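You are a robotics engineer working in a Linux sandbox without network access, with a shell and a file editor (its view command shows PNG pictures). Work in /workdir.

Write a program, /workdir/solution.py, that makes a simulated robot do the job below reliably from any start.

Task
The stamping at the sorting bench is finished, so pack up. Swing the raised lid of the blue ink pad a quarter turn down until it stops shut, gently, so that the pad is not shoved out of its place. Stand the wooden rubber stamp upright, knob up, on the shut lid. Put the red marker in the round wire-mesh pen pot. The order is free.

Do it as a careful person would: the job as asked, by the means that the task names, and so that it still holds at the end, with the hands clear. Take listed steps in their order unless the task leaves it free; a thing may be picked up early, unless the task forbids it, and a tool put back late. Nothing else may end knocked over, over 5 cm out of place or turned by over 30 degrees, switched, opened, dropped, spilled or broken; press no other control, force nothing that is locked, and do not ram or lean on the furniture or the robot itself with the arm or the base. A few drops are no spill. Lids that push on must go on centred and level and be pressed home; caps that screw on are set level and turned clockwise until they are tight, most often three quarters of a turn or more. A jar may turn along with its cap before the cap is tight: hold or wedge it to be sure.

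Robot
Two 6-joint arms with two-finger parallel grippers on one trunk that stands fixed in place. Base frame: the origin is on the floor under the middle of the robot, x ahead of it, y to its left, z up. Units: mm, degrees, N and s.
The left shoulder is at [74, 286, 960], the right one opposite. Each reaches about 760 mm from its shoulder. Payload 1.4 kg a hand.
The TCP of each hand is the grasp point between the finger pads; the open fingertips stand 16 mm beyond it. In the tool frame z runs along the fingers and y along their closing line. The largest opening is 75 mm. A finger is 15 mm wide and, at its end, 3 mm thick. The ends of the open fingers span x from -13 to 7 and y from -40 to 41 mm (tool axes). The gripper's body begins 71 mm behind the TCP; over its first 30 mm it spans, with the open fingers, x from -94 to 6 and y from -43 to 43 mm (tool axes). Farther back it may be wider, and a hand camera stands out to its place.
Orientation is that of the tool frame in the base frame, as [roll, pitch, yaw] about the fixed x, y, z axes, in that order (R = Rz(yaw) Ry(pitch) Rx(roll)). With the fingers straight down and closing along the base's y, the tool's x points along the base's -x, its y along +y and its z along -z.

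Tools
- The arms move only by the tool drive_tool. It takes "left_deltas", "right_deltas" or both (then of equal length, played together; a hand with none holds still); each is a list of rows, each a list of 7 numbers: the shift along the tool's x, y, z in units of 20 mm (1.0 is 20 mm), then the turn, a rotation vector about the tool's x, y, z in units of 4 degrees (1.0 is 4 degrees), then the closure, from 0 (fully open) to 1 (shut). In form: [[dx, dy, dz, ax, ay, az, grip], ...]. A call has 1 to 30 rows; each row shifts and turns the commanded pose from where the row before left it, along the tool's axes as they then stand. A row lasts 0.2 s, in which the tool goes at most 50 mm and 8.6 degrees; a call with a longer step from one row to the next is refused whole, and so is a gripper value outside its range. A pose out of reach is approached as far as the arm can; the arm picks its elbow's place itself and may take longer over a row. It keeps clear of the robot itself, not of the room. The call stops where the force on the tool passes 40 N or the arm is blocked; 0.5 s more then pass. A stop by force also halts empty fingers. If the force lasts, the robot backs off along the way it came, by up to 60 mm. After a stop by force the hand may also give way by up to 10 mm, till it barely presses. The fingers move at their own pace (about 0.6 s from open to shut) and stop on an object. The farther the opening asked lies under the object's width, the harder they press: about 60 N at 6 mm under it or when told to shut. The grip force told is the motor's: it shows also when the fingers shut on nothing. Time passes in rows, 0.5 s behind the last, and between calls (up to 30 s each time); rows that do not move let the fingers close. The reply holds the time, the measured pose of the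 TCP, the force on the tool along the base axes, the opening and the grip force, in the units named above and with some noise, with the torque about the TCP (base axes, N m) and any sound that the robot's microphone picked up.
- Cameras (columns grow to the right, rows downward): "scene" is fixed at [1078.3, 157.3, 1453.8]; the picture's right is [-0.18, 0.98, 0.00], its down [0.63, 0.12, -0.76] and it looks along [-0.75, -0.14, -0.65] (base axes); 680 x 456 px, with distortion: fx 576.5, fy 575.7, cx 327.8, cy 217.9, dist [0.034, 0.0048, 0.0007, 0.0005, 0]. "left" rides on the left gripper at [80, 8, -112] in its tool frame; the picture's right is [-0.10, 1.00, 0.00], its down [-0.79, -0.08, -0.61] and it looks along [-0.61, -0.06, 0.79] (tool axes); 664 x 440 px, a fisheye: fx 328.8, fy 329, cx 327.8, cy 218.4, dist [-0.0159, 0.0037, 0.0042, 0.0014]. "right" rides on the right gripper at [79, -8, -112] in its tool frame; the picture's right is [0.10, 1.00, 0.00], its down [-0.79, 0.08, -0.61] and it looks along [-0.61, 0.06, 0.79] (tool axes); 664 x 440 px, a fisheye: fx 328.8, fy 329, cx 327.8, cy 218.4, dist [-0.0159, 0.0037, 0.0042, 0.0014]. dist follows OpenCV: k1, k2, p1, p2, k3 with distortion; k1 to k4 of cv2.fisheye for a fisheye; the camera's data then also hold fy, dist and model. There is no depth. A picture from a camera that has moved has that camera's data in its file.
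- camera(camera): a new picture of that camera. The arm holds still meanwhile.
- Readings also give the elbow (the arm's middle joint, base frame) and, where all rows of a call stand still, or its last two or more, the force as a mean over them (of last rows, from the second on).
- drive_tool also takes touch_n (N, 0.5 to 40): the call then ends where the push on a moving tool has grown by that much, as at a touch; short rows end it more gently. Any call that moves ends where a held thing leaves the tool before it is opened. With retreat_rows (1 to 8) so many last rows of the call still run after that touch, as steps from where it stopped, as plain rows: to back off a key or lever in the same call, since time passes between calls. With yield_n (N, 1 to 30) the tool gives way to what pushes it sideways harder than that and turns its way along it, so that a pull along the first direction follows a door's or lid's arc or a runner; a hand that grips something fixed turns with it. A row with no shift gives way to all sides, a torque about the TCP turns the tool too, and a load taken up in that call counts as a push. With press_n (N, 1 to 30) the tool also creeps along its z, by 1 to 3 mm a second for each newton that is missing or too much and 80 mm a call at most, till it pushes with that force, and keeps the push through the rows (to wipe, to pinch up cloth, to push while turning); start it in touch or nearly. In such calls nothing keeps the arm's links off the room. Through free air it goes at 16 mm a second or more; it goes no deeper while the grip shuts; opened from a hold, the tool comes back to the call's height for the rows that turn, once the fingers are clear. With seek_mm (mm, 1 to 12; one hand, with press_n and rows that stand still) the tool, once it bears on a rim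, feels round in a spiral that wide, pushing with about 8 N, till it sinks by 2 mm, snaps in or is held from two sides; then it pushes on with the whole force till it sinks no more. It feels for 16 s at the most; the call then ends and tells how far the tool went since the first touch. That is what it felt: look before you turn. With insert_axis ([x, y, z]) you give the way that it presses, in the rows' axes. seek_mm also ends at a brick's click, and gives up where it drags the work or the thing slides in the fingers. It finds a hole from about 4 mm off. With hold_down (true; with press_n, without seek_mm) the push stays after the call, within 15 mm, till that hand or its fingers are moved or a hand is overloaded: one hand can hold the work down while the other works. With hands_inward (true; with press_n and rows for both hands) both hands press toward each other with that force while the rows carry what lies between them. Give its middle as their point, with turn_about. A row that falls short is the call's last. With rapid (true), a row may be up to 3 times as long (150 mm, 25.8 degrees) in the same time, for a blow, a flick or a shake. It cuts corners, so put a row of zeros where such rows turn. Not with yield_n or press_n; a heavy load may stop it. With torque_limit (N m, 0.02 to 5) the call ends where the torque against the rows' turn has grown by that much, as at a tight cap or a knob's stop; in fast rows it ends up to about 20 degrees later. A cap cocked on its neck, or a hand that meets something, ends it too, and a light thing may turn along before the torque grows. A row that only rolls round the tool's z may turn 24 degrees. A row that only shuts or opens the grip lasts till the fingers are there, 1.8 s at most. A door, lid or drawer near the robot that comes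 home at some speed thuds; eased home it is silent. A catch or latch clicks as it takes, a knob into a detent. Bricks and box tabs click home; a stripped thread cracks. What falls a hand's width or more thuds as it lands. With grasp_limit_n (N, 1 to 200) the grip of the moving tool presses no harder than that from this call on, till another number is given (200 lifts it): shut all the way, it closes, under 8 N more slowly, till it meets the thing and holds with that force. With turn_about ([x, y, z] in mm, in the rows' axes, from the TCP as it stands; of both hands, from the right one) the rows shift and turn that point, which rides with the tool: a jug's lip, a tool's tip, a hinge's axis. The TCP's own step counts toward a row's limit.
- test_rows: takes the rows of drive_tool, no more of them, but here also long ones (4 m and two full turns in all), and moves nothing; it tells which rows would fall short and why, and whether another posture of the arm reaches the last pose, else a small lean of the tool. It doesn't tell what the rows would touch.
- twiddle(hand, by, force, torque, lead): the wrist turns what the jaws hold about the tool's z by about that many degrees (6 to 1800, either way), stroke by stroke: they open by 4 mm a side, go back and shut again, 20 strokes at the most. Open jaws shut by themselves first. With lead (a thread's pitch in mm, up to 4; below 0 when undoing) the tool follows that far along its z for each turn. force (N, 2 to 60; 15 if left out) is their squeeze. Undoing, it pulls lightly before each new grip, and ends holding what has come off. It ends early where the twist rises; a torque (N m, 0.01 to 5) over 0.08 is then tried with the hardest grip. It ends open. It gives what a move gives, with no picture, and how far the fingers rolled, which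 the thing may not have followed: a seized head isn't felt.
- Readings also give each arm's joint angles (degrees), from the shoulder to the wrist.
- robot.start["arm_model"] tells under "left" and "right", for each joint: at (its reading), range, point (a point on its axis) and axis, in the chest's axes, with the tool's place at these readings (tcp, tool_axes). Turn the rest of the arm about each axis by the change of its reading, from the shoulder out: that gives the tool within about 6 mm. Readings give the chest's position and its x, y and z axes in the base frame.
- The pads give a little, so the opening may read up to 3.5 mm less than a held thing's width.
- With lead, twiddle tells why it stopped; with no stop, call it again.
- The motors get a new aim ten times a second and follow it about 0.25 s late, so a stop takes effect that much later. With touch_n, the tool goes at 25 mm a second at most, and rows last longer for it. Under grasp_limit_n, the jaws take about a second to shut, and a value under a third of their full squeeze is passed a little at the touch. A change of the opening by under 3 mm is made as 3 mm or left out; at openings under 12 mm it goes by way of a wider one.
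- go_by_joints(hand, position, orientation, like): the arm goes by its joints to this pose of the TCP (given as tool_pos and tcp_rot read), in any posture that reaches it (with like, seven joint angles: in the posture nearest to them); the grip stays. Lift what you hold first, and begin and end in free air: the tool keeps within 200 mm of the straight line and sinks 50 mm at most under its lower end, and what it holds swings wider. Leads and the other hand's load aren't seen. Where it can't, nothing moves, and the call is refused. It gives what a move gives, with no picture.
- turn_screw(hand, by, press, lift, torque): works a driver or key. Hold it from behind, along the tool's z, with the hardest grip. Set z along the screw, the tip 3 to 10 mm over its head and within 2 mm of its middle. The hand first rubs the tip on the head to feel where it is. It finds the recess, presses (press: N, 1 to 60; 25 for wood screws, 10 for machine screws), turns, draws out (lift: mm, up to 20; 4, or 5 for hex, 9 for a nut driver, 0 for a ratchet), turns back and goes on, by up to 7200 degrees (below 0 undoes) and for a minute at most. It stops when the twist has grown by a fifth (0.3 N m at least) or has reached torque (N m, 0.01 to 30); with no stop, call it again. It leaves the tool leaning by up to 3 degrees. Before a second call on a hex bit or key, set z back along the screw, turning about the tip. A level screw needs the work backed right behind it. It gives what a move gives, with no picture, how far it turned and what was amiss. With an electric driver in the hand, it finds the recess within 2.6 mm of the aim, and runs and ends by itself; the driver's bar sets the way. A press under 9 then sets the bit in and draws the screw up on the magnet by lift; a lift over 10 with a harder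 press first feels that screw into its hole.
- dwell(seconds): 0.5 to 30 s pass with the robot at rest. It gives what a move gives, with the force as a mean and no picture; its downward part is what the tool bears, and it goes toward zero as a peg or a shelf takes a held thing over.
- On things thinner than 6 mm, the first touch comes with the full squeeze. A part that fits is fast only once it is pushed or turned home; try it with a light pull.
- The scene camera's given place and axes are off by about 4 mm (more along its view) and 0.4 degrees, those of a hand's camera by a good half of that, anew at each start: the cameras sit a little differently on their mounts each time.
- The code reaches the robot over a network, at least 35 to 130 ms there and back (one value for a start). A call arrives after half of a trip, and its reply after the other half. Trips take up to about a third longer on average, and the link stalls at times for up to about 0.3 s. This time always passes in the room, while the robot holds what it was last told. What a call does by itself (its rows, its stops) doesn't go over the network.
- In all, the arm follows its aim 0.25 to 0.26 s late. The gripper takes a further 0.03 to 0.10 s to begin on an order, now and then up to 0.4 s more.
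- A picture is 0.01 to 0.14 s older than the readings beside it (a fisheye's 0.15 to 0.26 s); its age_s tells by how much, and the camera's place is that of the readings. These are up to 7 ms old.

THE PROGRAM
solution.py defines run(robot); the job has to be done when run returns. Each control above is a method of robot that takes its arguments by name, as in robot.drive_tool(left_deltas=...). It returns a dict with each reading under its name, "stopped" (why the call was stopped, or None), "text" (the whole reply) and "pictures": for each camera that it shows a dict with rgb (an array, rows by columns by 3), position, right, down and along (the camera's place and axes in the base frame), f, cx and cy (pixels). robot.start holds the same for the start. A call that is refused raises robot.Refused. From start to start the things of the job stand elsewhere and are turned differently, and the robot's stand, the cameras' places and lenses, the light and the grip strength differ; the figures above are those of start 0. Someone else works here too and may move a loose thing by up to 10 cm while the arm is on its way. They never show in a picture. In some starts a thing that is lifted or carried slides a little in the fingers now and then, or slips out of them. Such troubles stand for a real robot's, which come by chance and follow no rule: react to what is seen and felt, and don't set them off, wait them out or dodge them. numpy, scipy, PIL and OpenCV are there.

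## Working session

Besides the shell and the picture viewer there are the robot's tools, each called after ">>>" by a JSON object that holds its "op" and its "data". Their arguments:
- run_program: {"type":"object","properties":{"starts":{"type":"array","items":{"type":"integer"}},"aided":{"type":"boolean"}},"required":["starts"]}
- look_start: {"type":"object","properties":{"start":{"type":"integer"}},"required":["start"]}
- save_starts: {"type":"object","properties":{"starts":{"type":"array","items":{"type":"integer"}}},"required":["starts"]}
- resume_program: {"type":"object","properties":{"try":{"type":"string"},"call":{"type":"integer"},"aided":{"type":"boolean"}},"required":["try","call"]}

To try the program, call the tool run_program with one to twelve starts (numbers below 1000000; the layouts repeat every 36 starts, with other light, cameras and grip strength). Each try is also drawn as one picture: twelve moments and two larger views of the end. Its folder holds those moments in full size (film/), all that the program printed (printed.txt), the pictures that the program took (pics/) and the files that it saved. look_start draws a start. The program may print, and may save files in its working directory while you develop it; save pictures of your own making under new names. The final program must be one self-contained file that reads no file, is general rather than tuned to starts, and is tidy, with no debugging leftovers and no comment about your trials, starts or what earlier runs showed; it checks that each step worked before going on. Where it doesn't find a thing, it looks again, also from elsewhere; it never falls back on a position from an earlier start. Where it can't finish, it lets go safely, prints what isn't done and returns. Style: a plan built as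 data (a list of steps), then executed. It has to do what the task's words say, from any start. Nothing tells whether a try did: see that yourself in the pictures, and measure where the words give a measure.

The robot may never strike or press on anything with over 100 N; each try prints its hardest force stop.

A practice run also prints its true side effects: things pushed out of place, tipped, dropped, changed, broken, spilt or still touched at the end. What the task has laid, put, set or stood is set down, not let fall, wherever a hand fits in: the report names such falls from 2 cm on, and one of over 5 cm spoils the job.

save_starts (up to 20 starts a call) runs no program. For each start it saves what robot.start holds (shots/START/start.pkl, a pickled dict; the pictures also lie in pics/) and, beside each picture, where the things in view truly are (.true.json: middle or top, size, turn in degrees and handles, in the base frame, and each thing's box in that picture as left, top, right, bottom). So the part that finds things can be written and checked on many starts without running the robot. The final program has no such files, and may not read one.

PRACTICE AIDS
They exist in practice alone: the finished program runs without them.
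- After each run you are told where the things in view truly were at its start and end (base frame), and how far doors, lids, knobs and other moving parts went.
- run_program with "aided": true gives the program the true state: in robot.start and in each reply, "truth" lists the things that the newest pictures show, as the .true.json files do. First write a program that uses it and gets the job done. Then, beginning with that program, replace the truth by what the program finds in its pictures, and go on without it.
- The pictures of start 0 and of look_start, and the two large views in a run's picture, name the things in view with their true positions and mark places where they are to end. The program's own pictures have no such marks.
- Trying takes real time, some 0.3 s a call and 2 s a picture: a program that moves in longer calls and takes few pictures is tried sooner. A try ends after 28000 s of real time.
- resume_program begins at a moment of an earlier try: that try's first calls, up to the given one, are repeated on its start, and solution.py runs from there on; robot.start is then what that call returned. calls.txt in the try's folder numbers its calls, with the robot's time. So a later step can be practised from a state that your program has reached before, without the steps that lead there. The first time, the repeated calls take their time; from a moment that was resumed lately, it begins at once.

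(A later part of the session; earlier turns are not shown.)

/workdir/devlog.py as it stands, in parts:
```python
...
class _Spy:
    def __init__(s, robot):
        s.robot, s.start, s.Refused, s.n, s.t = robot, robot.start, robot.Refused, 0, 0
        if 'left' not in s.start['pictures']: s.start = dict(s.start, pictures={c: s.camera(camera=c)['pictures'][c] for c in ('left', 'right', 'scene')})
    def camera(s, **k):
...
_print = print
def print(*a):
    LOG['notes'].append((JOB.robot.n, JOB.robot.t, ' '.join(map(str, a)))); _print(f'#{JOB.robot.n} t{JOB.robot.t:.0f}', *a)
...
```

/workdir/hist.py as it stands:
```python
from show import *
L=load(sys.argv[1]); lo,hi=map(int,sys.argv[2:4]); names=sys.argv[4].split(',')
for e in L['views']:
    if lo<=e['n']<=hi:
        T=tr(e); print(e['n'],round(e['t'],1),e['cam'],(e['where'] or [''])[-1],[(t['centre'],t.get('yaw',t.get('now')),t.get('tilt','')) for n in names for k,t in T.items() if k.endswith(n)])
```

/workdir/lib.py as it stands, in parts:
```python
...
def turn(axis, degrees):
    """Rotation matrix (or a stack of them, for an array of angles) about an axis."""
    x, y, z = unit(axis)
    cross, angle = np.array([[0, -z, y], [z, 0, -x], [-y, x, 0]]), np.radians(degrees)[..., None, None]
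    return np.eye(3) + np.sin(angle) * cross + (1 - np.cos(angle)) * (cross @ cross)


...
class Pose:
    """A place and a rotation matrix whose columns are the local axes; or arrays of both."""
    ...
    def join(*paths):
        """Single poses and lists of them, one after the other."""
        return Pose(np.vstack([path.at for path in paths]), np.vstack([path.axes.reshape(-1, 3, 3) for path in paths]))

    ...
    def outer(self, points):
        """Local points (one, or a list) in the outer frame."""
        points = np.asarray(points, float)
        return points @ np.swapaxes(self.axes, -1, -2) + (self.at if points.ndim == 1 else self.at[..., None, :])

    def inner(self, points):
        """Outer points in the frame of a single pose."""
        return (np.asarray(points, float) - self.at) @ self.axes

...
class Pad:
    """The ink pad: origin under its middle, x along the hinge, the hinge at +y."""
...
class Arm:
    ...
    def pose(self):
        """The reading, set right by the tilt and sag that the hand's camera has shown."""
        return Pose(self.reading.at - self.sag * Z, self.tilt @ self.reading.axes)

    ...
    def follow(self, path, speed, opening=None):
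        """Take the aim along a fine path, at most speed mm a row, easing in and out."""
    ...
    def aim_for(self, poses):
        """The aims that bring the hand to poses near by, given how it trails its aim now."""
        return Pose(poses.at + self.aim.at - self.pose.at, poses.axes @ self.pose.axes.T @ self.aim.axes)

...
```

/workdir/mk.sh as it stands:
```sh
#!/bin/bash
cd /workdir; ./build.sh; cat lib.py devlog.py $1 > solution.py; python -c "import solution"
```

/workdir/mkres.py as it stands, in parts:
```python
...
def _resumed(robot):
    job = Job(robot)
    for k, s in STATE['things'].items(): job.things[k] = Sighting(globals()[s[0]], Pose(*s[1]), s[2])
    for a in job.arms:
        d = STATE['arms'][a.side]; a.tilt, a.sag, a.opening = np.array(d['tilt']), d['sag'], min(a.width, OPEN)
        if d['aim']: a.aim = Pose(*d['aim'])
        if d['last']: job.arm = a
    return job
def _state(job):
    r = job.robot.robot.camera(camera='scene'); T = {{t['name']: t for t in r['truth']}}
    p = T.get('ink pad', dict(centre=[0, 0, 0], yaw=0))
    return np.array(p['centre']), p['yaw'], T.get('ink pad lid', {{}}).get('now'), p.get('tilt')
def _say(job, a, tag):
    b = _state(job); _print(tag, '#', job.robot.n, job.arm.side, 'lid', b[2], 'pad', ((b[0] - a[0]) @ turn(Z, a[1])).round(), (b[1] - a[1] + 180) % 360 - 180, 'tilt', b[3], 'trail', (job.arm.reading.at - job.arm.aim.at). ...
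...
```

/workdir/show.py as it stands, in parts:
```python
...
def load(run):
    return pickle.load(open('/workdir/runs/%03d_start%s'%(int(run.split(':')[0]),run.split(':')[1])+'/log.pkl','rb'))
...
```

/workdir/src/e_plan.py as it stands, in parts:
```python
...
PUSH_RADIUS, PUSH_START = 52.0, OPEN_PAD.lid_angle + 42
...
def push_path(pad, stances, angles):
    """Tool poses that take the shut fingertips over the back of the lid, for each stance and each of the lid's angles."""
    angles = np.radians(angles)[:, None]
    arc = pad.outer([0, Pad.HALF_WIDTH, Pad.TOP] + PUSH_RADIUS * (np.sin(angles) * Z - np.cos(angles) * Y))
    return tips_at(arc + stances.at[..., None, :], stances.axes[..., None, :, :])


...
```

```bash
cd /workdir; python3 hist.py 076:3 0 80 pad,lid; python3 show.py 076:3 moves 0 40
```

```text
3 8.1 scene locate [([459.0, -14.0, 726.0], 72.0, 0), ([422.0, -2.0, 764.0], 85.0, '')]
6 22.1 scene glance [([459.0, -14.0, 726.0], 72.0, 0), ([422.0, -2.0, 764.0], 85.0, ''), ([692.0, 328.0, 732.0], -90.0, 0)]
7 22.1 left look [([459.0, -14.0, 726.0], 72.0, 0), ([422.0, -2.0, 764.0], 85.0, ''), ([692.0, 328.0, 732.0], -90.0, 0)]
9 27.3 scene glance [([459.0, -14.0, 726.0], 72.0, 0), ([422.0, -2.0, 764.0], 85.0, ''), ([692.0, 328.0, 732.0], -90.0, 0)]
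10 27.3 left confirm [([459.0, -14.0, 726.0], 72.0, 0), ([422.0, -2.0, 764.0], 85.0, ''), ([692.0, 328.0, 732.0], -90.0, 0)]
13 33.4 scene glance [([459.0, -14.0, 726.0], 72.0, 0), ([422.0, -2.0, 764.0], 85.0, ''), ([692.0, 328.0, 732.0], -90.0, 0)]
14 33.4 left confirm [([459.0, -14.0, 726.0], 72.0, 0), ([422.0, -2.0, 764.0], 85.0, ''), ([692.0, 328.0, 732.0], -90.0, 0)]
18 39.2 scene glance [([459.0, -14.0, 726.0], 72.0, 0), ([422.0, -2.0, 764.0], 85.0, ''), ([692.0, 328.0, 732.0], -90.0, 0)]
19 39.2 left confirm [([459.0, -14.0, 726.0], 72.0, 0), ([422.0, -2.0, 764.0], 85.0, ''), ([692.0, 328.0, 732.0], -90.0, 0)]
29 57.1 scene glance [([440.0, -64.0, 726.0], 71.0, 0), ([440.0, -64.0, 733.0], -0.0, ''), ([692.0, 328.0, 732.0], -90.0, 0)]
31 61.8 scene glance [([440.0, -64.0, 726.0], 71.0, 0), ([440.0, -64.0, 733.0], -0.0, '')]
32 61.8 left look [([440.0, -64.0, 726.0], 71.0, 0), ([440.0, -64.0, 733.0], -0.0, '')]
33 61.8 scene glance [([440.0, -64.0, 726.0], 71.0, 0), ([440.0, -64.0, 733.0], -0.0, '')]
36 85.2 scene glance [([440.0, -64.0, 726.0], 71.0, 0), ([440.0, -64.0, 733.0], -0.0, '')]
37 85.2 right look [([440.0, -64.0, 726.0], 71.0, 0), ([440.0, -64.0, 733.0], -0.0, '')]
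40 91.7 scene glance [([440.0, -64.0, 726.0], 71.0, 0), ([440.0, -64.0, 733.0], -0.0, '')]
41 91.7 right confirm [([440.0, -64.0, 726.0], 71.0, 0), ([440.0, -64.0, 733.0], -0.0, '')]
43 94.5 scene glance [([440.0, -64.0, 726.0], 71.0, 0), ([440.0, -64.0, 733.0], -0.0, '')]
44 94.5 right confirm [([440.0, -64.0, 726.0], 71.0, 0), ([440.0, -64.0, 733.0], -0.0, '')]
47 98.3 scene glance [([440.0, -64.0, 726.0], 71.0, 0), ([440.0, -64.0, 733.0], -0.0, '')]
48 98.3 right confirm [([440.0, -64.0, 726.0], 71.0, 0), ([440.0, -64.0, 733.0], -0.0, '')]
51 104.6 scene glance [([440.0, -64.0, 726.0], 71.0, 0), ([440.0, -64.0, 733.0], -0.0, '')]
53 109.1 scene glance [([440.0, -64.0, 726.0], 71.0, 0), ([440.0, -64.0, 733.0], -0.0, '')]
54 109.1 right look [([440.0, -64.0, 726.0], 71.0, 0), ([440.0, -64.0, 733.0], -0.0, '')]
56 112.4 scene glance [([440.0, -64.0, 726.0], 71.0, 0), ([440.0, -64.0, 733.0], -0.0, '')]
57 112.4 right confirm [([440.0, -64.0, 726.0], 71.0, 0), ([440.0, -64.0, 733.0], -0.0, '')]
69 124.5 scene glance [([440.0, -64.0, 726.0], 71.0, 0), ([440.0, -64.0, 733.0], -0.0, '')]
70 124.5 right confirm [([440.0, -64.0, 726.0], 71.0, 0), ([440.0, -64.0, 733.0], -0.0, '')]
76 139.1 right check_stamp [([440.0, -64.0, 726.0], 71.0, 0), ([440.0, -64.0, 733.0], -0.0, '')]
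1 4.3 l 17 do/retire/travel [234.5, 506.7, 1019.2] lag [1.0, -0.2, -0.8] 0.5 F [2, 2, 3] w 75.0  
2 8.1 r 15 do/retire/travel [230.5, -503.2, 1017.9] lag [-2.9, 3.6, -2.1] 0.5 F [0, 1, -2] w 75.0  
4 20.3 l 30 shut_lid/face/travel [399.7, 105.1, 902.2] lag [-1.5, 2.4, 1.8] 0.6 F [-6, 4, -2] w 75.0  
5 22.1 l 6 shut_lid/face/travel [425.9, 47.1, 886.3] lag [0.7, 2.6, 3.0] 0.7 F [-6, 5, -2] w 75.0  
8 27.3 l 2 shut_lid/face/travel [420.7, 25.9, 853.0] lag [-0.8, 1.4, 3.5] 0.4 F [-8, 8, -2] w 75.0  
11 32.0 l 4 shut_lid/travel/grip [421.5, 24.6, 852.5] lag [0.0, 0.1, 3.0] 0.5 F [-2, 2, 1] w 0.0  
12 33.4 l 2 do/shut_lid/travel [401.1, 43.7, 842.6] lag [-0.8, -0.9, -3.7] 0.6 F [7, -6, 0] w 0.0  
15 37.5 l 4 shut_lid/settle/settle [403.2, 43.2, 805.6] lag [-0.0, -2.2, 5.0] 1.0 F [1, 0, 2] w 0.0  
16 38.3 l 1 shut_lid/settle/settle [399.7, 47.0, 792.3] lag [-2.9, 0.5, 1.5] 0.4 F [-3, 2, 1] w 0.0  
17 39.2 l 1 shut_lid/settle/settle [403.0, 43.1, 796.2] lag [-2.4, -0.8, 1.8] 0.3 F [-6, 4, 0] w 0.0  
20 49.3 l 28 attempt/do/shut_lid [478.8, 18.0, 766.8] lag [-2.1, -0.3, 4.4] 0.2 F [-1, 0, 1] w 0.0  {'heard': 'thud'}
21 50.2 l 1 shut_lid/lower/lower [480.1, 17.7, 762.5] lag [-1.9, 0.4, 4.4] 0.3 F [-5, 3, 1] w 0.0  
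22 51.0 l 1 shut_lid/lower/lower [481.2, 16.4, 760.0] lag [-1.2, -0.1, 4.9] 0.4 F [-4, 2, 2] w 0.0  
23 51.8 l 1 shut_lid/lower/lower [480.9, 16.4, 756.1] lag [-1.4, 0.0, 4.0] 0.3 F [-5, 3, 1] w 0.0  
24 52.7 l 1 shut_lid/lower/lower [481.3, 16.2, 753.7] lag [-1.0, -0.1, 4.6] 0.4 F [-5, 3, 1] w 0.0  
25 53.6 l 1 shut_lid/lower/lower [481.8, 15.9, 750.5] lag [-0.4, -0.3, 4.4] 0.5 F [-5, 3, 2] w 0.0  
26 54.4 l 1 shut_lid/lower/lower [482.3, 14.9, 749.3] lag [0.1, -1.2, 6.2] 0.6 F [-4, 3, 1] w 0.0  
27 55.2 l 1 shut_lid/lower/lower [482.0, 15.7, 745.4] lag [-0.2, -0.3, 5.3] 0.6 F [-5, 3, 2] w 0.0  
28 57.1 l 6 attempt/do/shut_lid [477.9, 18.0, 789.5] lag [-4.2, 2.1, -10.6] 1.5 F [-4, 3, -2] w 0.0  
30 61.8 l 13 check_lid/overlook/travel [424.8, -38.5, 844.8] lag [-0.9, 1.6, -7.3] 1.1 F [4, -4, 0] w 75.0  
34 80.5 l 25 do/retire/travel [233.5, 506.3, 1017.6] lag [-0.0, -0.6, -0.1] 0.3 F [-1, -2, -3] w 75.0  
35 85.2 r 19 pick/face/travel [343.2, -39.4, 876.3] lag [-0.1, -2.2, -0.2] 0.4 F [-6, -5, -2] w 75.0  
38 90.5 r 4 approach/travel/grip [344.0, -38.4, 877.0] lag [0.7, -1.2, 0.5] 0.5 F [-1, -2, -1] w 66.5  
39 91.7 r 2 pick/approach/travel [346.2, -36.8, 833.3] lag [1.5, 0.4, 4.6] 0.6 F [-2, -1, 1] w 66.5  
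```

View /workdir/runs/076_start3/film.png

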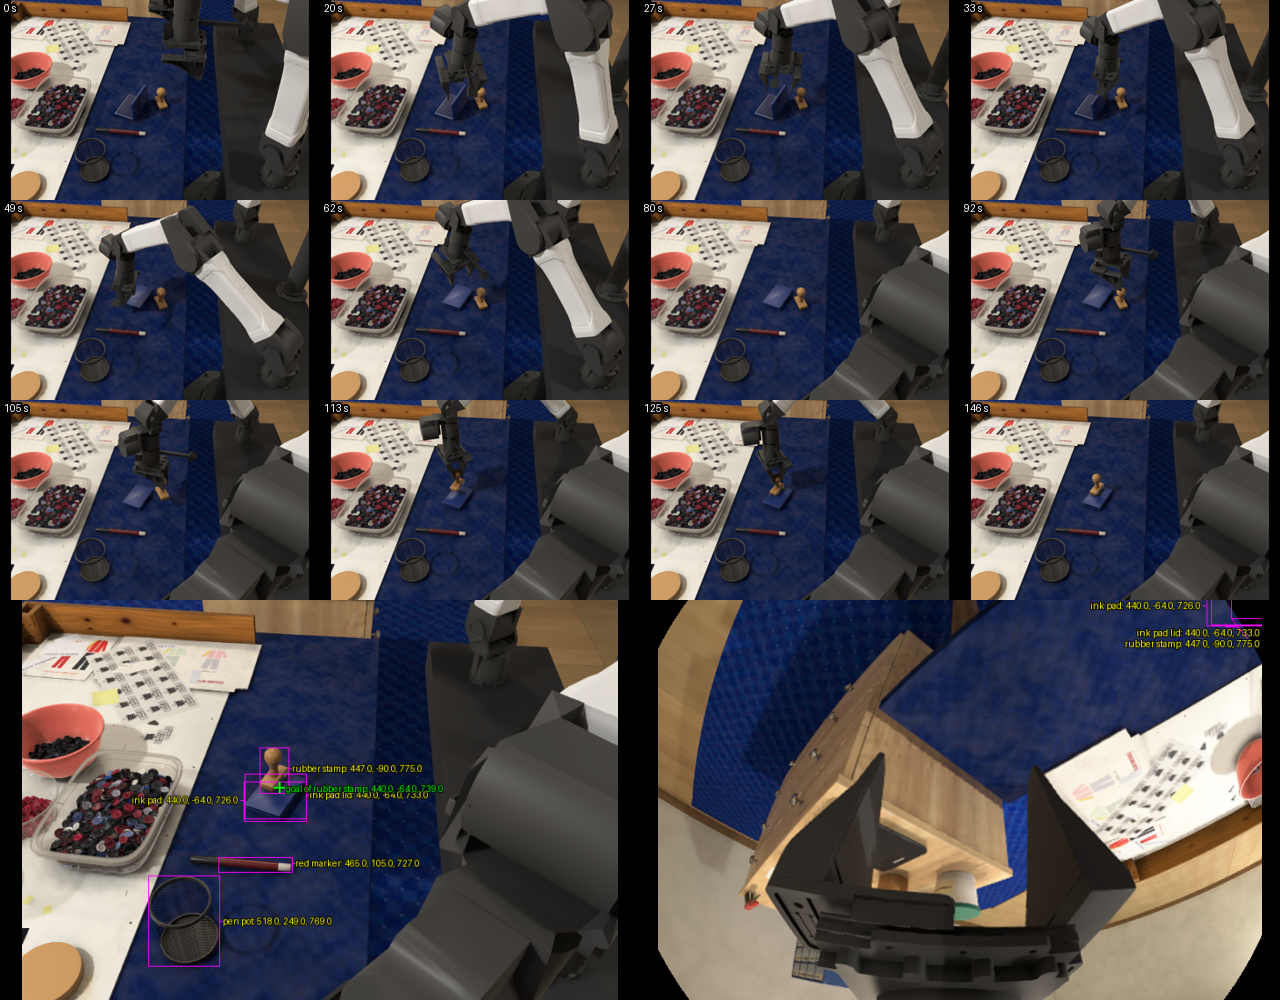

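```bash
cd /workdir; cat runs/076_start3/calls.txt | sed -n 15,24p | cut -c1-200; ls runs/076_start3 runs/076_start3/film; python3 show.py 076:3 views "[18,19]" 1.0; cat mkres.py; ls runs/075_start2065
```

```text
15 37.5 s drive_tool
16 38.3 s drive_tool
17 39.2 s drive_tool
18 39.3 s camera
19 40.3 s camera
20 49.3 s drive_tool
21 50.2 s drive_tool
22 51.0 s drive_tool
23 51.8 s drive_tool
24 52.7 s drive_tool
runs/076_start3:
calls.txt
film
film.png
log.pkl
pics
printed.txt
solution.py

runs/076_start3/film:
00_0s.png
01_20s.png
02_27s.png
03_33s.png
04_49s.png
05_62s.png
06_80s.png
07_92s.png
08_105s.png
09_113s.png
10_125s.png
11_146s.png
[18, 19]
"""mkres.py RUN:START n exp.py... : solution.py that resumes with the beliefs held after call n"""
import subprocess
from show import *
run, n = sys.argv[1], int(sys.argv[2]); L = load(run)
e = [e for e in L['views'] if e['n'] > n][0]
def lst(x): return x.tolist() if isinstance(x, np.ndarray) else [lst(i) for i in x] if isinstance(x, (list, tuple)) else {k: lst(v) for k, v in x.items()} if isinstance(x, dict) else float(x) if isinstance(x, np.floating) else x
arms = {}
for side, d in e['arms'].items():
    ms = [m for m in L['moves'] if m['side'] == side and m['n'] <= n]
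    arms[side] = dict(tilt=d['tilt'], sag=d['sag'], aim=ms[-1]['aim'] if ms else None, last=bool(ms) and ms[-1]['n'] == n)
src = f'''
STATE = {lst(dict(things=e['things'], arms=arms))!r}
def _resumed(robot):
    job = Job(robot)
    for k, s in STATE['things'].items(): job.things[k] = Sighting(globals()[s[0]], Pose(*s[1]), s[2])
    for a in job.arms:
        d = STATE['arms'][a.side]; a.tilt, a.sag, a.opening = np.array(d['tilt']), d['sag'], min(a.width, OPEN)
        if d['aim']: a.aim = Pose(*d['aim'])
        if d['last']: job.arm = a
    return job
def _state(job):
    r = job.robot.robot.camera(camera='scene'); T = {{t['name']: t for t in r['truth']}}
    p = T.get('ink pad', dict(centre=[0, 0, 0], yaw=0))
    return np.array(p['centre']), p['yaw'], T.get('ink pad lid', {{}}).get('now'), p.get('tilt')
def _say(job, a, tag):
    b = _state(job); _print(tag, '#', job.robot.n, job.arm.side, 'lid', b[2], 'pad', ((b[0] - a[0]) @ turn(Z, a[1])).round(), (b[1] - a[1] + 180) % 360 - 180, 'tilt', b[3], 'trail', (job.arm.reading.at - job.arm.aim.at).round(), 'w', job.arm.width)
'''
open('v/res.py', 'w').write(src + ''.join(open(f).read() for f in sys.argv[3:]))
subprocess.run(['./mk.sh', 'v/res.py'])
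calls.txt
film
film.png
log.pkl
pics
printed.txt
solution.py
```

View /workdir/v/s.png

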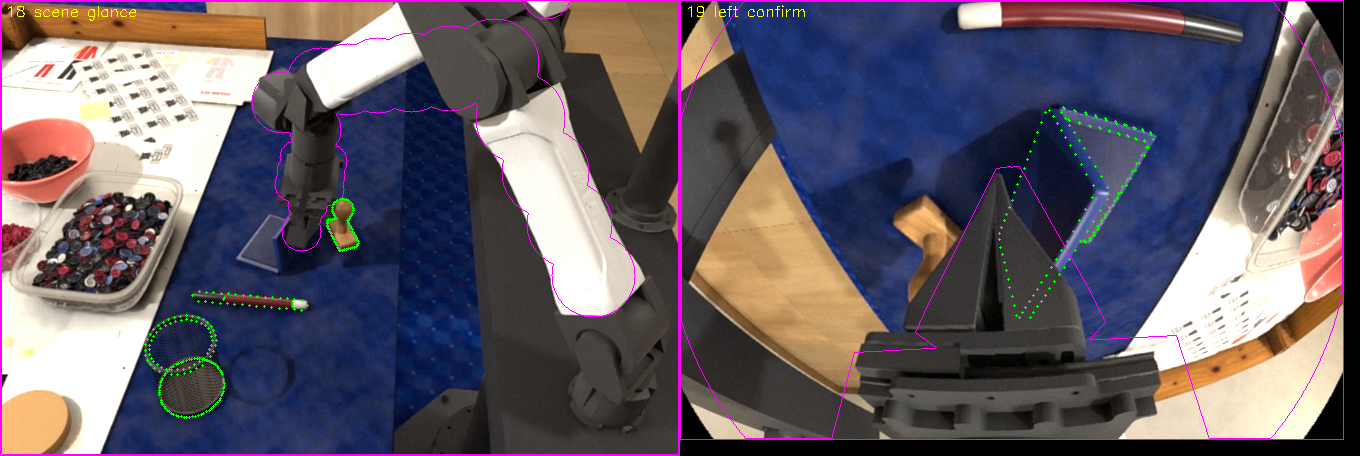

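```bash
cd /workdir; cat > exp24.py <<'E'
def _exp(robot):
    job = _resumed(robot); arm = job.arm; a = _state(job); pad = job.things[Pad.name].pose
    s = Pose(np.zeros(3), arm.pose.axes); d = (arm.pose.at - push_path(pad, s, [PUSH_START])[0].at) @ pad.axes[:, 0]
    s = Pose(34 * np.sign(d) * pad.axes[:, 0], arm.pose.axes); _print(d)
    path = arm.aim_for(push_path(pad, s, np.linspace(PUSH_START, 12, 24)))
    for i in range(0, 24, 3):
        arm.follow(path[i:i + 3], 5); _say(job, a, f'{i} tip {pad.inner(arm.pose.outer(16 * Z)).round()}')
_run = _exp
E
python3 mkres.py 076:3 19 exp24.py
```

```text
(no output)
```

>>> {"op": "resume_program", "data": {"try": "076_start3", "call": 19, "aided": true}}

```text
start 3: the program ran to its end; ended at 40 s after 0 calls; force stops 0; side effects: none; picture: runs/077_start3/film.png
truly, at the start (base frame, mm): ink pad lid middle [422.0, -2.0, 764.0], turned to 85.0 degrees (shut 0.0, open 180.0); rubber stamp middle [354.0, -43.0, 759.0], turned -63.0 degrees; ink pad middle [459.0, -14.0, 726.0], turned 72.0 degrees; red marker middle [465.0, 105.0, 727.0], turned -90.0 degrees; pen pot middle [518.0, 249.0, 769.0], turned 79.0 degrees; marker cap middle [532.0, 105.0, 727.0], turned -90.0 degrees
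truly, at the end (base frame, mm): ink pad lid middle [422.0, -2.0, 764.0], turned to 85.0 degrees (shut 0.0, open 180.0); rubber stamp middle [354.0, -43.0, 759.0], turned -63.0 degrees; ink pad middle [459.0, -14.0, 726.0], turned 72.0 degrees; red marker middle [465.0, 105.0, 727.0], turned -90.0 degrees; pen pot middle [518.0, 249.0, 769.0], turned 79.0 degrees; marker cap middle [532.0, 105.0, 727.0], turned -90.0 degrees; extra large white button middle [650.0, 108.0, 730.0], turned -73.0 degrees; oblong clear tub middle [699.0, 41.0, 754.0], turned -92.0 degrees; yellow paper scrap middle [745.0, 222.0, 724.0], its own corners [[736.0, 226.0, 724.0], [743.0, 213.0, 724.0], [753.0, 219.0, 724.0], [746.0, 232.0, 724.0]], 100% lying open; oblong transfer offcut middle [700.0, -227.0, 725.0], its own corners [[685.0, -202.0, 724.0], [687.0, -254.0, 724.0], [715.0, -253.0, 724.0], [713.0, -201.0, 724.0]], 100% lying open; peach lid middle [692.0, 328.0, 732.0], turned -90.0 degrees; cut-out transfer middle [723.0, -211.0, 725.0], its own corners [[697.0, -186.0, 724.0], [697.0, -235.0, 726.0], [749.0, -217.0, 724.0], [749.0, -204.0, 724.0]], 100% lying open; yellow paper scrap middle [781.0, 208.0, 724.0], its own corners [[778.0, 217.0, 724.0], [773.0, 203.0, 724.0], [784.0, 199.0, 724.0], [789.0, 213.0, 724.0]], 100% lying open
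truly, parts that move: ink pad lid turns from 0 (shut) to 180 (open) degrees: 85 at the start, 85 to 85 on the way, 85 at the end
Traceback (most recent call last):
  File "solution.py", line 1791, in run
    try: _run(_Spy(robot))
         ~~~~^^^^^^^^^^^^^
  File "solution.py", line 1811, in _exp
    job = _resumed(robot); arm = job.arm; a = _state(job); pad = job.things[Pad.name].pose
  File "solution.py", line 1797, in _resumed
    job = Job(robot)
  File "solution.py", line 1749, in _i
    global JOB; JOB = self; _init(self, robot)
                            ~~~~~^^^^^^^^^^^^^
  File "solution.py", line 1243, in __init__
    self.arms = [Arm(robot, side) for side in ("left", "right")]
                 ~~~^^^^^^^^^^^^^
  File "solution.py", line 768, in __init__
    self.base, self.picture = self.linkage.points[0], robot.start["pictures"][side]
                                                      ~~~~~~~~~~~~~~~~~~~~~~~^^^^^^
KeyError: 'right'
```

```bash
cd /workdir; sed -i "s/if 'left' not in s.start\['pictures'\]:/if len(s.start['pictures']) < 3:/" devlog.py; python3 mkres.py 076:3 19 exp24.py
```

```text
(no output)
```

>>> {"op": "resume_program", "data": {"try": "076_start3", "call": 19, "aided": true}}

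```text
start 3: the program ran to its end; ended at 54 s after 20 calls; force stops 0; side effects: none; picture: runs/078_start3/film.png
truly, at the start (base frame, mm): ink pad lid middle [422.0, -2.0, 764.0], turned to 85.0 degrees (shut 0.0, open 180.0); rubber stamp middle [354.0, -43.0, 759.0], turned -63.0 degrees; ink pad middle [459.0, -14.0, 726.0], turned 72.0 degrees; red marker middle [465.0, 105.0, 727.0], turned -90.0 degrees; pen pot middle [518.0, 249.0, 769.0], turned 79.0 degrees; marker cap middle [532.0, 105.0, 727.0], turned -90.0 degrees
truly, at the end (base frame, mm): ink pad lid middle [440.0, -64.0, 733.0], turned to -0.0 degrees (shut 0.0, open 180.0); rubber stamp middle [354.0, -43.0, 759.0], turned -63.0 degrees; ink pad middle [440.0, -64.0, 726.0], turned 72.0 degrees; red marker middle [465.0, 105.0, 727.0], turned -90.0 degrees; pen pot middle [518.0, 249.0, 769.0], turned 79.0 degrees; marker cap middle [532.0, 105.0, 727.0], turned -90.0 degrees; extra large white button middle [650.0, 108.0, 730.0], turned -73.0 degrees; oblong clear tub middle [699.0, 41.0, 754.0], turned -92.0 degrees; oblong transfer offcut middle [700.0, -227.0, 725.0], its own corners [[685.0, -202.0, 724.0], [687.0, -254.0, 724.0], [715.0, -253.0, 724.0], [713.0, -201.0, 724.0]], 100% lying open; cut-out transfer middle [723.0, -211.0, 725.0], its own corners [[697.0, -186.0, 724.0], [697.0, -235.0, 726.0], [749.0, -217.0, 724.0], [749.0, -204.0, 724.0]], 100% lying open; yellow paper scrap middle [745.0, 222.0, 724.0], its own corners [[736.0, 226.0, 724.0], [743.0, 213.0, 724.0], [753.0, 219.0, 724.0], [746.0, 232.0, 724.0]], 100% lying open; yellow paper scrap middle [781.0, 208.0, 724.0], its own corners [[778.0, 217.0, 724.0], [773.0, 203.0,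 724.0], [784.0, 199.0, 724.0], [789.0, 213.0, 724.0]], 100% lying open; peach lid middle [692.0, 328.0, 732.0], turned -90.0 degrees; pointed transfer offcut middle [736.0, -261.0, 724.0], its own corners [[721.0, -251.0, 724.0], [721.0, -251.0, 724.0], [747.0, -273.0, 724.0], [750.0, -252.0, 724.0]], 100% lying open; small blue button middle [822.0, 192.0, 729.0], turned -37.0 degrees; small blue button middle [822.0, 206.0, 729.0], turned -82.0 degrees
truly, parts that move: ink pad lid turns from 0 (shut) to 180 (open) degrees: 85 at the start, -0 to 85 on the way, -0 at the end
33.729457582809715
0 tip [33. 59. 63.] # 4 left lid 85.0 pad [0. 0. 0.] 0.0 tilt 0 trail [-2. -2.  3.] w 0.0
3 tip [33. 47. 68.] # 5 left lid 85.0 pad [0. 0. 0.] 0.0 tilt 0 trail [-2. -2.  3.] w 0.0
6 tip [32. 33. 69.] # 6 left lid 80.7 pad [0. 0. 0.] 0.0 tilt 0 trail [-2. -2.  3.] w 0.0
9 tip [33. 19. 67.] # 7 left lid 46.8 pad [0. 0. 0.] 0.0 tilt 0 trail [-1. -2.  4.] w 0.0
12 tip [34.  6. 62.] # 8 left lid -0.0 pad [-53.   3.   0.] 0.0 tilt 0 trail [-1. -1.  4.] w 0.0
15 tip [33. -3. 54.] # 9 left lid -0.0 pad [-53.   3.   0.] 0.0 tilt 0 trail [-2. -2.  5.] w 0.0
18 tip [ 34. -11.  43.] # 10 left lid -0.0 pad [-53.   3.   0.] 0.0 tilt 0 trail [-1. -1.  5.] w 0.0
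21 tip [ 34. -14.  30.] # 11 left lid -0.0 pad [-53.   3.   0.] 0.0 tilt 0 trail [-2. -0.  5.] w 0.0
```

```bash
cd /workdir; echo 'def run(robot): pass' > solution.py
```

```text
(no output)
```

>>> {"op": "resume_program", "data": {"try": "076_start3", "call": 20}}

```text
start 3: the program ran to its end; ended at 49 s after 0 calls; force stops 0; side effects: ink pad was pushed out of place; picture: runs/079_start3/film.png
truly, at the start (base frame, mm): ink pad lid middle [422.0, -2.0, 764.0], turned to 85.0 degrees (shut 0.0, open 180.0); rubber stamp middle [354.0, -43.0, 759.0], turned -63.0 degrees; ink pad middle [459.0, -14.0, 726.0], turned 72.0 degrees; red marker middle [465.0, 105.0, 727.0], turned -90.0 degrees; pen pot middle [518.0, 249.0, 769.0], turned 79.0 degrees; marker cap middle [532.0, 105.0, 727.0], turned -90.0 degrees
truly, at the end (base frame, mm): ink pad lid middle [440.0, -64.0, 733.0], turned to -0.0 degrees (shut 0.0, open 180.0); rubber stamp middle [354.0, -43.0, 759.0], turned -63.0 degrees; ink pad middle [440.0, -64.0, 726.0], turned 71.0 degrees; red marker middle [465.0, 105.0, 727.0], turned -90.0 degrees; pen pot middle [518.0, 249.0, 769.0], turned 79.0 degrees; marker cap middle [532.0, 105.0, 727.0], turned -90.0 degrees; extra large white button middle [650.0, 108.0, 730.0], turned -73.0 degrees; oblong clear tub middle [699.0, 41.0, 754.0], turned -92.0 degrees; oblong transfer offcut middle [700.0, -227.0, 725.0], its own corners [[685.0, -202.0, 724.0], [687.0, -254.0, 724.0], [715.0, -253.0, 724.0], [713.0, -201.0, 724.0]], 100% lying open; cut-out transfer middle [723.0, -211.0, 725.0], its own corners [[697.0, -186.0, 724.0], [697.0, -235.0, 726.0], [749.0, -217.0, 724.0], [749.0, -204.0, 724.0]],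 100% lying open; yellow paper scrap middle [745.0, 222.0, 724.0], its own corners [[736.0, 226.0, 724.0], [743.0, 213.0, 724.0], [753.0, 219.0, 724.0], [746.0, 232.0, 724.0]], 100% lying open; yellow paper scrap middle [781.0, 208.0, 724.0], its own corners [[778.0, 217.0, 724.0], [773.0, 203.0, 724.0], [784.0, 199.0, 724.0], [789.0, 213.0, 724.0]], 100% lying open; peach lid middle [692.0, 328.0, 732.0], turned -90.0 degrees; pointed transfer offcut middle [736.0, -261.0, 724.0], its own corners [[721.0, -251.0, 724.0], [721.0, -251.0, 724.0], [747.0, -273.0, 724.0], [750.0, -252.0, 724.0]], 100% lying open; small blue button middle [822.0, 192.0, 729.0], turned -37.0 degrees; small blue button middle [822.0, 206.0, 729.0], turned -82.0 degrees
truly, parts that move: ink pad lid turns from 0 (shut) to 180 (open) degrees: 85 at the start, -0 to 85 on the way, -0 at the end
```

```bash
cd /workdir; cat > t_jumps.py <<'E'
import pickle, glob, numpy as np, re, sys
from lib import turn, Z
n=0
for f in sorted(glob.glob('runs/0[4-7]*_start*/log.pkl')):
    try: L=pickle.load(open(f,'rb'))
    except Exception: continue
    if not isinstance(L,dict) or 'views' not in L: continue
    last=None; ok=False
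    for v in L['views']:
        T={t['name']:t for t in v.get('truth') or []}
        if 'ink pad' not in T: continue
        ok=True
        cur=(np.array(T['ink pad']['centre']),T['ink pad']['yaw'],T.get('ink pad lid',{}).get('now'),v['n'],v['where'])
        if last and np.linalg.norm(cur[0]-last[0])>25 and (last[2] or 0)<100:
            ms=['/'.join(m['where'][-2:]) for m in L['moves'] if last[3]<m['n']<cur[3]]
            print(f.split('/')[1],last[3],cur[3],((cur[0]-last[0])@turn(Z,last[1]))[:2].round(),(cur[1]-last[1]+180)%360-180,'lid',last[2],cur[2],last[4][-3:],cur[4][-3:])
        last=cur
    n+=ok
print(n)
E
python3 t_jumps.py
```

```text
040_start5 13 16 [-94.  -6.] -16.0 lid 85.0 86.2 ['do', 'shut_lid', 'confirm'] ['shut_lid', 'confirm', 'glance']
040_start7 14 18 [51. -4.] 8.0 lid 85.0 86.2 ['do', 'shut_lid', 'confirm'] ['shut_lid', 'confirm', 'glance']
041_start10 13 16 [-47.   3.] -7.0 lid 85.0 85.4 ['do', 'shut_lid', 'confirm'] ['shut_lid', 'confirm', 'glance']
041_start10 16 17 [-48.  -3.] -8.0 lid 85.4 85.5 ['shut_lid', 'confirm', 'glance'] ['do', 'shut_lid', 'confirm']
041_start5 13 16 [-81.  -5.] -13.0 lid 85.0 86.2 ['do', 'shut_lid', 'confirm'] ['shut_lid', 'confirm', 'glance']
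041_start9 13 16 [-59. -14.] -8.0 lid 85.0 103.9 ['do', 'shut_lid', 'confirm'] ['shut_lid', 'confirm', 'glance']
044_start42 15 21 [ 89. -28.] 17.0 lid 85.0 180.0 ['do', 'shut_lid', 'confirm'] ['shut_lid', 'confirm', 'glance']
050_start50 13 17 [ 49. -53.] 11.0 lid 85.0 180.0 ['do', 'shut_lid', 'confirm'] ['shut_lid', 'confirm', 'glance']
050_start61 15 21 [ 43. -64.] 12.0 lid 85.0 180.0 ['do', 'shut_lid', 'confirm'] ['shut_lid', 'confirm', 'glance']
050_start62 13 17 [-57. -17.] -9.0 lid 85.0 93.1 ['do', 'shut_lid', 'confirm'] ['shut_lid', 'confirm', 'glance']
053_start18 50 69 [-80. -15.] 13.0 lid 87.1 77.4 ['lead_pad', 'approach', 'confirm'] ['shut_lid', 'look', 'glance']
053_start7 86 96 [-48.  39.] -83.0 lid 85.3 82.8 ['lead_pad', 'approach', 'confirm'] ['shut_lid', 'look', 'glance']
054_start9 14 19 [-68. -33.] -12.0 lid 85.0 180.0 ['do', 'shut_lid', 'confirm'] ['shut_lid', 'confirm', 'glance']
056_start69 16 27 [-79. -17.] 1.0 lid 85.0 -0.0 ['do', 'shut_lid', 'confirm'] ['check_lid', 'locate', 'glance']
057_start73 236 247 [24.  9.] -16.0 lid 90.8 88.8 ['lead_pad', 'approach', 'confirm'] ['shut_lid', 'look', 'glance']
057_start74 13 15 [ 53. -35.] 11.0 lid 85.0 120.4 ['do', 'shut_lid', 'confirm'] ['shut_lid', 'confirm', 'glance']
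057_start77 14 17 [-59.  -6.] -10.0 lid 85.0 85.8 ['do', 'shut_lid', 'confirm'] ['shut_lid', 'confirm', 'glance']
057_start80 17 26 [-85. -30.] -1.0 lid 85.0 -0.0 ['do', 'shut_lid', 'confirm'] ['check_lid', 'locate', 'glance']
057_start84 17 25 [50.  9.] 1.0 lid 85.0 -0.0 ['do', 'shut_lid', 'confirm'] ['check_lid', 'locate', 'glance']
061_start16 85 99 [ -9. -30.] -55.0 lid 77.6 72.8 ['lead_pad', 'approach', 'confirm'] ['do', 'restore_pad', 'survey_pad']
061_start5 219 227 [-52. -19.] -8.0 lid 78.1 -0.0 ['do', 'shut_lid', 'confirm'] ['check_lid', 'locate', 'glance']
063_start18 115 126 [-50.  27.] -1.0 lid 75.3 -0.0 ['do', 'shut_lid', 'confirm'] ['check_lid', 'locate', 'glance']
063_start36 55 70 [ 39. -40.] -37.0 lid 84.5 78.4 ['lead_pad', 'approach', 'confirm'] ['do', 'restore_pad', 'survey_pad']
063_start36 81 99 [-37.  10.] -2.0 lid 78.4 -0.0 ['lead_pad', 'approach', 'confirm'] ['do', 'restore_pad', 'survey_pad']
064_start0 128 131 [64. -9.] 10.0 lid 78.3 78.0 ['do', 'shut_lid', 'confirm'] ['shut_lid', 'confirm', 'glance']
064_start0 155 173 [-42.  18.] -8.0 lid 78.0 76.6 ['lead_pad', 'approach', 'confirm'] ['do', 'restore_pad', 'survey_pad']
065_start86 19 28 [69.  4.] 0.0 lid 85.0 -0.0 ['do', 'shut_lid', 'confirm'] ['check_lid', 'locate', 'glance']
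065_start93 13 16 [-35.  12.] -7.0 lid 85.0 84.8 ['do', 'shut_lid', 'confirm'] ['shut_lid', 'confirm', 'glance']
065_start94 13 20 [ 58. -80.] 13.0 lid 85.0 180.0 ['do', 'shut_lid', 'confirm'] ['shut_lid', 'confirm', 'glance']
065_start95 31 43 [30. -3.] -5.0 lid 85.0 86.6 ['lead_pad', 'approach', 'confirm'] ['do', 'restore_pad', 'survey_pad']
065_start95 58 76 [-33.  19.] 0.0 lid 86.6 77.5 ['lead_pad', 'approach', 'confirm'] ['do', 'restore_pad', 'survey_pad']
066_start95 13 15 [ 52. -47.] 9.0 lid 85.0 180.0 ['do', 'shut_lid', 'confirm'] ['shut_lid', 'confirm', 'glance']
073_start23 127 145 [ 26. -45.] -41.0 lid 85.6 75.5 ['lead_pad', 'approach', 'confirm'] ['do', 'restore_pad', 'survey_pad']
075_start2065 22 32 [ 74. -16.] -1.0 lid 85.0 -0.0 ['do', 'shut_lid', 'confirm'] ['check_lid', 'locate', 'glance']
076_start3 19 29 [-53.   3.] -1.0 lid 85.0 -0.0 ['do', 'shut_lid', 'confirm'] ['check_lid', 'locate', 'glance']
218
```

>>> {"op": "resume_program", "data": {"try": "075_start2065", "call": 31}}

```text
start 2065: the program ran to its end; ended at 73 s after 0 calls; force stops 0; side effects: none; picture: runs/080_start2065/film.png
truly, at the start (base frame, mm): ink pad lid middle [202.0, -490.0, 764.0], turned to 85.0 degrees (shut 0.0, open 180.0); rubber stamp middle [139.0, -519.0, 759.0], turned -116.0 degrees; ink pad middle [223.0, -457.0, 726.0], turned 147.0 degrees; red marker middle [403.0, -325.0, 727.0], turned -135.0 degrees; pen pot middle [467.0, -70.0, 769.0], turned 7.0 degrees; marker cap middle [450.0, -372.0, 727.0], turned -135.0 degrees; oblong clear tub middle [523.0, -536.0, 754.0], turned -137.0 degrees; oblong transfer offcut middle [334.0, -727.0, 725.0], its own corners [[342.0, -698.0, 724.0], [307.0, -736.0, 724.0], [327.0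, -755.0, 724.0], [362.0, -717.0, 724.0]], 100% lying open; cut-out transfer middle [363.0, -731.0, 725.0], its own corners [[361.0, -695.0, 724.0], [327.0, -730.0, 726.0], [376.0, -753.0, 724.0], [385.0, -744.0, 724.0]], 100% lying open
truly, at the end (base frame, mm): ink pad lid middle [170.0, -403.0, 733.0], turned to -0.0 degrees (shut 0.0, open 180.0); rubber stamp middle [139.0, -519.0, 759.0], turned -116.0 degrees; ink pad middle [170.0, -403.0, 726.0], turned 146.0 degrees; red marker middle [403.0, -325.0, 727.0], turned -135.0 degrees; pen pot middle [467.0, -70.0, 769.0], turned 7.0 degrees; marker cap middle [450.0, -372.0, 727.0], turned -135.0 degrees; oblong transfer offcut middle [334.0, -727.0, 725.0], its own corners [[342.0, -698.0, 724.0], [307.0, -736.0, 724.0], [327.0, -755.0, 724.0], [362.0, -717.0, 724.0]], 100% lying open; oblong clear tub middle [523.0, -536.0, 754.0], turned -137.0 degrees; cut-out transfer middle [363.0, -731.0, 725.0], its own corners [[361.0, -695.0, 724.0], [327.0, -730.0, 726.0], [376.0, -753.0, 724.0], [385.0, -744.0, 724.0]], 100% lying open; pointed transfer offcut middle [336.0, -776.0, 724.0], its own corners [[333.0, -758.0, 724.0], [333.0, -758.0, 724.0], [335.0, -792.0, 724.0], [352.0, -779.0, 724.0]], 100% lying open; coral bowl middle [533.0, -760.0, 763.0], turned -135.0 degrees
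truly, parts that move: ink pad lid turns from 0 (shut) to 180 (open) degrees: 85 at the start, -0 to 85 on the way, -0 at the end; large catalogue cover turns from 0 (shut) to 178 (open) degrees: -0 at the start, -0 to -0 on the way, -0 at the end
```

>>> {"op": "resume_program", "data": {"try": "065_start86", "call": 27}}

```text
start 86: the program ran to its end; ended at 91 s after 0 calls; force stops 0; side effects: none; picture: runs/081_start86/film.png
truly, at the start (base frame, mm): ink pad lid middle [537.0, -284.0, 764.0], turned to 85.0 degrees (shut 0.0, open 180.0); rubber stamp middle [377.0, -172.0, 759.0], turned 3.0 degrees; ink pad middle [538.0, -245.0, 726.0], turned 179.0 degrees; red marker middle [515.0, 55.0, 727.0], turned -90.0 degrees; pen pot middle [356.0, 122.0, 769.0], turned -130.0 degrees; marker cap middle [581.0, 55.0, 727.0], turned -90.0 degrees
truly, at the end (base frame, mm): ink pad lid middle [469.0, -248.0, 733.0], turned to -0.0 degrees (shut 0.0, open 180.0); rubber stamp middle [377.0, -172.0, 759.0], turned 3.0 degrees; ink pad middle [469.0, -248.0, 726.0], turned 179.0 degrees; red marker middle [515.0, 55.0, 727.0], turned -90.0 degrees; pen pot middle [356.0, 122.0, 769.0], turned -130.0 degrees; oblong transfer offcut middle [750.0, -277.0, 725.0], its own corners [[735.0, -252.0, 724.0], [737.0, -304.0, 724.0], [765.0, -303.0, 724.0], [763.0, -251.0, 724.0]], 100% lying open; cut-out transfer middle [773.0, -261.0, 725.0], its own corners [[746.0, -236.0, 724.0], [747.0, -285.0, 726.0], [799.0, -267.0, 724.0], [799.0, -254.0, 724.0]], 100% lying open; marker cap middle [581.0, 55.0, 727.0], turned -90.0 degrees; oblong clear tub middle [749.0, -9.0, 754.0], turned -92.0 degrees; blank grey slip middle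 [743.0, -493.0, 731.0], its own corners [[731.0, -466.0, 730.0], [734.0, -521.0, 730.0], [755.0, -520.0, 730.0], [752.0, -465.0, 729.0]], 100% lying open; coral bowl middle [914.0, -161.0, 763.0], turned -90.0 degrees; large catalogue cover middle [777.0, -561.0, 728.0], turned to -0.0 degrees (shut 0.0, open 178.0); large catalogue middle [777.0, -561.0, 726.0], turned -89.0 degrees; transfer sheet middle [869.0, -469.0, 728.0], its own corners [[700.0, -381.0, 724.0], [899.0, -658.0, 730.0], [1039.0, -557.0, 727.0], [840.0, -281.0, 724.0]], 100% lying open; uniform flyer middle [792.0, -556.0, 728.0], its own corners [[623.0, -459.0, 728.0], [631.0, -666.0, 728.0], [961.0, -654.0, 728.0], [953.0, -446.0, 728.0]], 100% lying open; apron flyer middle [799.0, -551.0, 729.0], its own corners [[638.0, -440.0, 729.0], [630.0, -648.0, 728.0], [959.0, -662.0, 729.0], [968.0, -454.0, 728.0]], 100% lying open
truly, parts that move: ink pad lid turns from 0 (shut) to 180 (open) degrees: 85 at the start, -0 to 85 on the way, -0 at the end; large catalogue cover turns from 0 (shut) to 178 (open) degrees: -0 at the start, -0 to -0 on the way, -0 at the end
```

>>> {"op": "resume_program", "data": {"try": "057_start80", "call": 25}}

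```text
start 80: the program ran to its end; ended at 66 s after 0 calls; force stops 0; side effects: none; picture: runs/082_start80/film.png
truly, at the start (base frame, mm): ink pad lid middle [542.0, -171.0, 764.0], turned to 85.0 degrees (shut 0.0, open 180.0); rubber stamp middle [346.0, -276.0, 759.0], turned -171.0 degrees; ink pad middle [528.0, -207.0, 726.0], turned -21.0 degrees; red marker middle [515.0, 55.0, 727.0], turned -90.0 degrees; pen pot middle [380.0, 176.0, 769.0], turned -64.0 degrees; marker cap middle [581.0, 55.0, 727.0], turned -90.0 degrees
truly, at the end (base frame, mm): ink pad lid middle [438.0, -205.0, 733.0], turned to -0.0 degrees (shut 0.0, open 180.0); rubber stamp middle [346.0, -276.0, 759.0], turned -171.0 degrees; ink pad middle [438.0, -205.0, 726.0], turned -22.0 degrees; red marker middle [515.0, 55.0, 727.0], turned -90.0 degrees; pen pot middle [380.0, 176.0, 769.0], turned -64.0 degrees; oblong transfer offcut middle [750.0, -277.0, 725.0], its own corners [[735.0, -252.0, 724.0], [737.0, -304.0, 724.0], [765.0, -303.0, 724.0], [763.0, -251.0, 724.0]], 100% lying open; cut-out transfer middle [773.0, -261.0, 725.0], its own corners [[746.0, -236.0, 724.0], [747.0, -285.0, 726.0], [799.0, -267.0, 724.0], [799.0, -254.0, 724.0]], 100% lying open; pointed transfer offcut middle [786.0, -311.0, 724.0], its own corners [[771.0, -301.0, 724.0], [771.0, -301.0, 724.0], [797.0, -323.0, 724.0], [800.0, -302.0, 724.0]], 100% lying open; marker cap middle [581.0, 55.0, 727.0], turned -90.0 degrees; oblong clear tub middle [749.0, -9.0, 754.0], turned -92.0 degrees; blank grey slip middle [743.0, -493.0, 731.0], its own corners [[731.0, -466.0, 730.0], [734.0, -521.0, 730.0], [755.0, -520.0, 730.0], [752.0, -465.0, 729.0]],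 100% lying open; coral bowl middle [914.0, -161.0, 763.0], turned -90.0 degrees; large catalogue cover middle [777.0, -561.0, 728.0], turned to -0.0 degrees (shut 0.0, open 178.0); large catalogue middle [777.0, -561.0, 726.0], turned -89.0 degrees; uniform flyer middle [792.0, -556.0, 728.0], its own corners [[623.0, -459.0, 728.0], [631.0, -666.0, 728.0], [961.0, -654.0, 728.0], [953.0, -446.0, 728.0]], 100% lying open; transfer sheet middle [869.0, -469.0, 728.0], its own corners [[700.0, -381.0, 724.0], [899.0, -658.0, 730.0], [1039.0, -557.0, 727.0], [840.0, -281.0, 724.0]], 100% lying open
truly, parts that move: ink pad lid turns from 0 (shut) to 180 (open) degrees: 85 at the start, -0 to 85 on the way, -0 at the end; large catalogue cover turns from 0 (shut) to 178 (open) degrees: -0 at the start, -0 to -0 on the way, -0 at the end
```

>>> {"op": "resume_program", "data": {"try": "056_start69", "call": 26}}

```text
start 69: the program ran to its end; ended at 66 s after 0 calls; force stops 0; side effects: none; picture: runs/083_start69/film.png
truly, at the start (base frame, mm): ink pad lid middle [430.0, -164.0, 764.0], turned to 85.0 degrees (shut 0.0, open 180.0); rubber stamp middle [419.0, -333.0, 759.0], turned 10.0 degrees; ink pad middle [445.0, -128.0, 726.0], turned 157.0 degrees; red marker middle [515.0, 5.0, 727.0], turned -90.0 degrees; pen pot middle [502.0, 137.0, 769.0], turned 18.0 degrees; marker cap middle [581.0, 5.0, 727.0], turned -90.0 degrees
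truly, at the end (base frame, mm): ink pad lid middle [524.0, -143.0, 733.0], turned to -0.0 degrees (shut 0.0, open 180.0); rubber stamp middle [419.0, -333.0, 759.0], turned 10.0 degrees; ink pad middle [524.0, -143.0, 726.0], turned 158.0 degrees; red marker middle [515.0, 5.0, 727.0], turned -90.0 degrees; pen pot middle [502.0, 137.0, 769.0], turned 18.0 degrees; marker cap middle [581.0, 5.0, 727.0], turned -90.0 degrees; oblong clear tub middle [749.0, -59.0, 754.0], turned -92.0 degrees; oblong transfer offcut middle [750.0, -327.0, 725.0], its own corners [[735.0, -302.0, 724.0], [737.0, -354.0, 724.0], [765.0, -353.0, 724.0], [763.0, -301.0, 724.0]], 100% lying open; cut-out transfer middle [773.0, -311.0, 725.0], its own corners [[746.0, -286.0, 724.0], [747.0, -335.0, 726.0], [799.0, -317.0, 724.0], [799.0, -304.0, 724.0]], 100% lying open; pointed transfer offcut middle [786.0, -361.0, 724.0], its own corners [[771.0, -351.0, 724.0], [771.0, -351.0, 724.0], [797.0, -373.0, 724.0], [800.0, -352.0, 724.0]], 100% lying open
truly, parts that move: ink pad lid turns from 0 (shut) to 180 (open) degrees: 85 at the start, -0 to 85 on the way, -0 at the end
```

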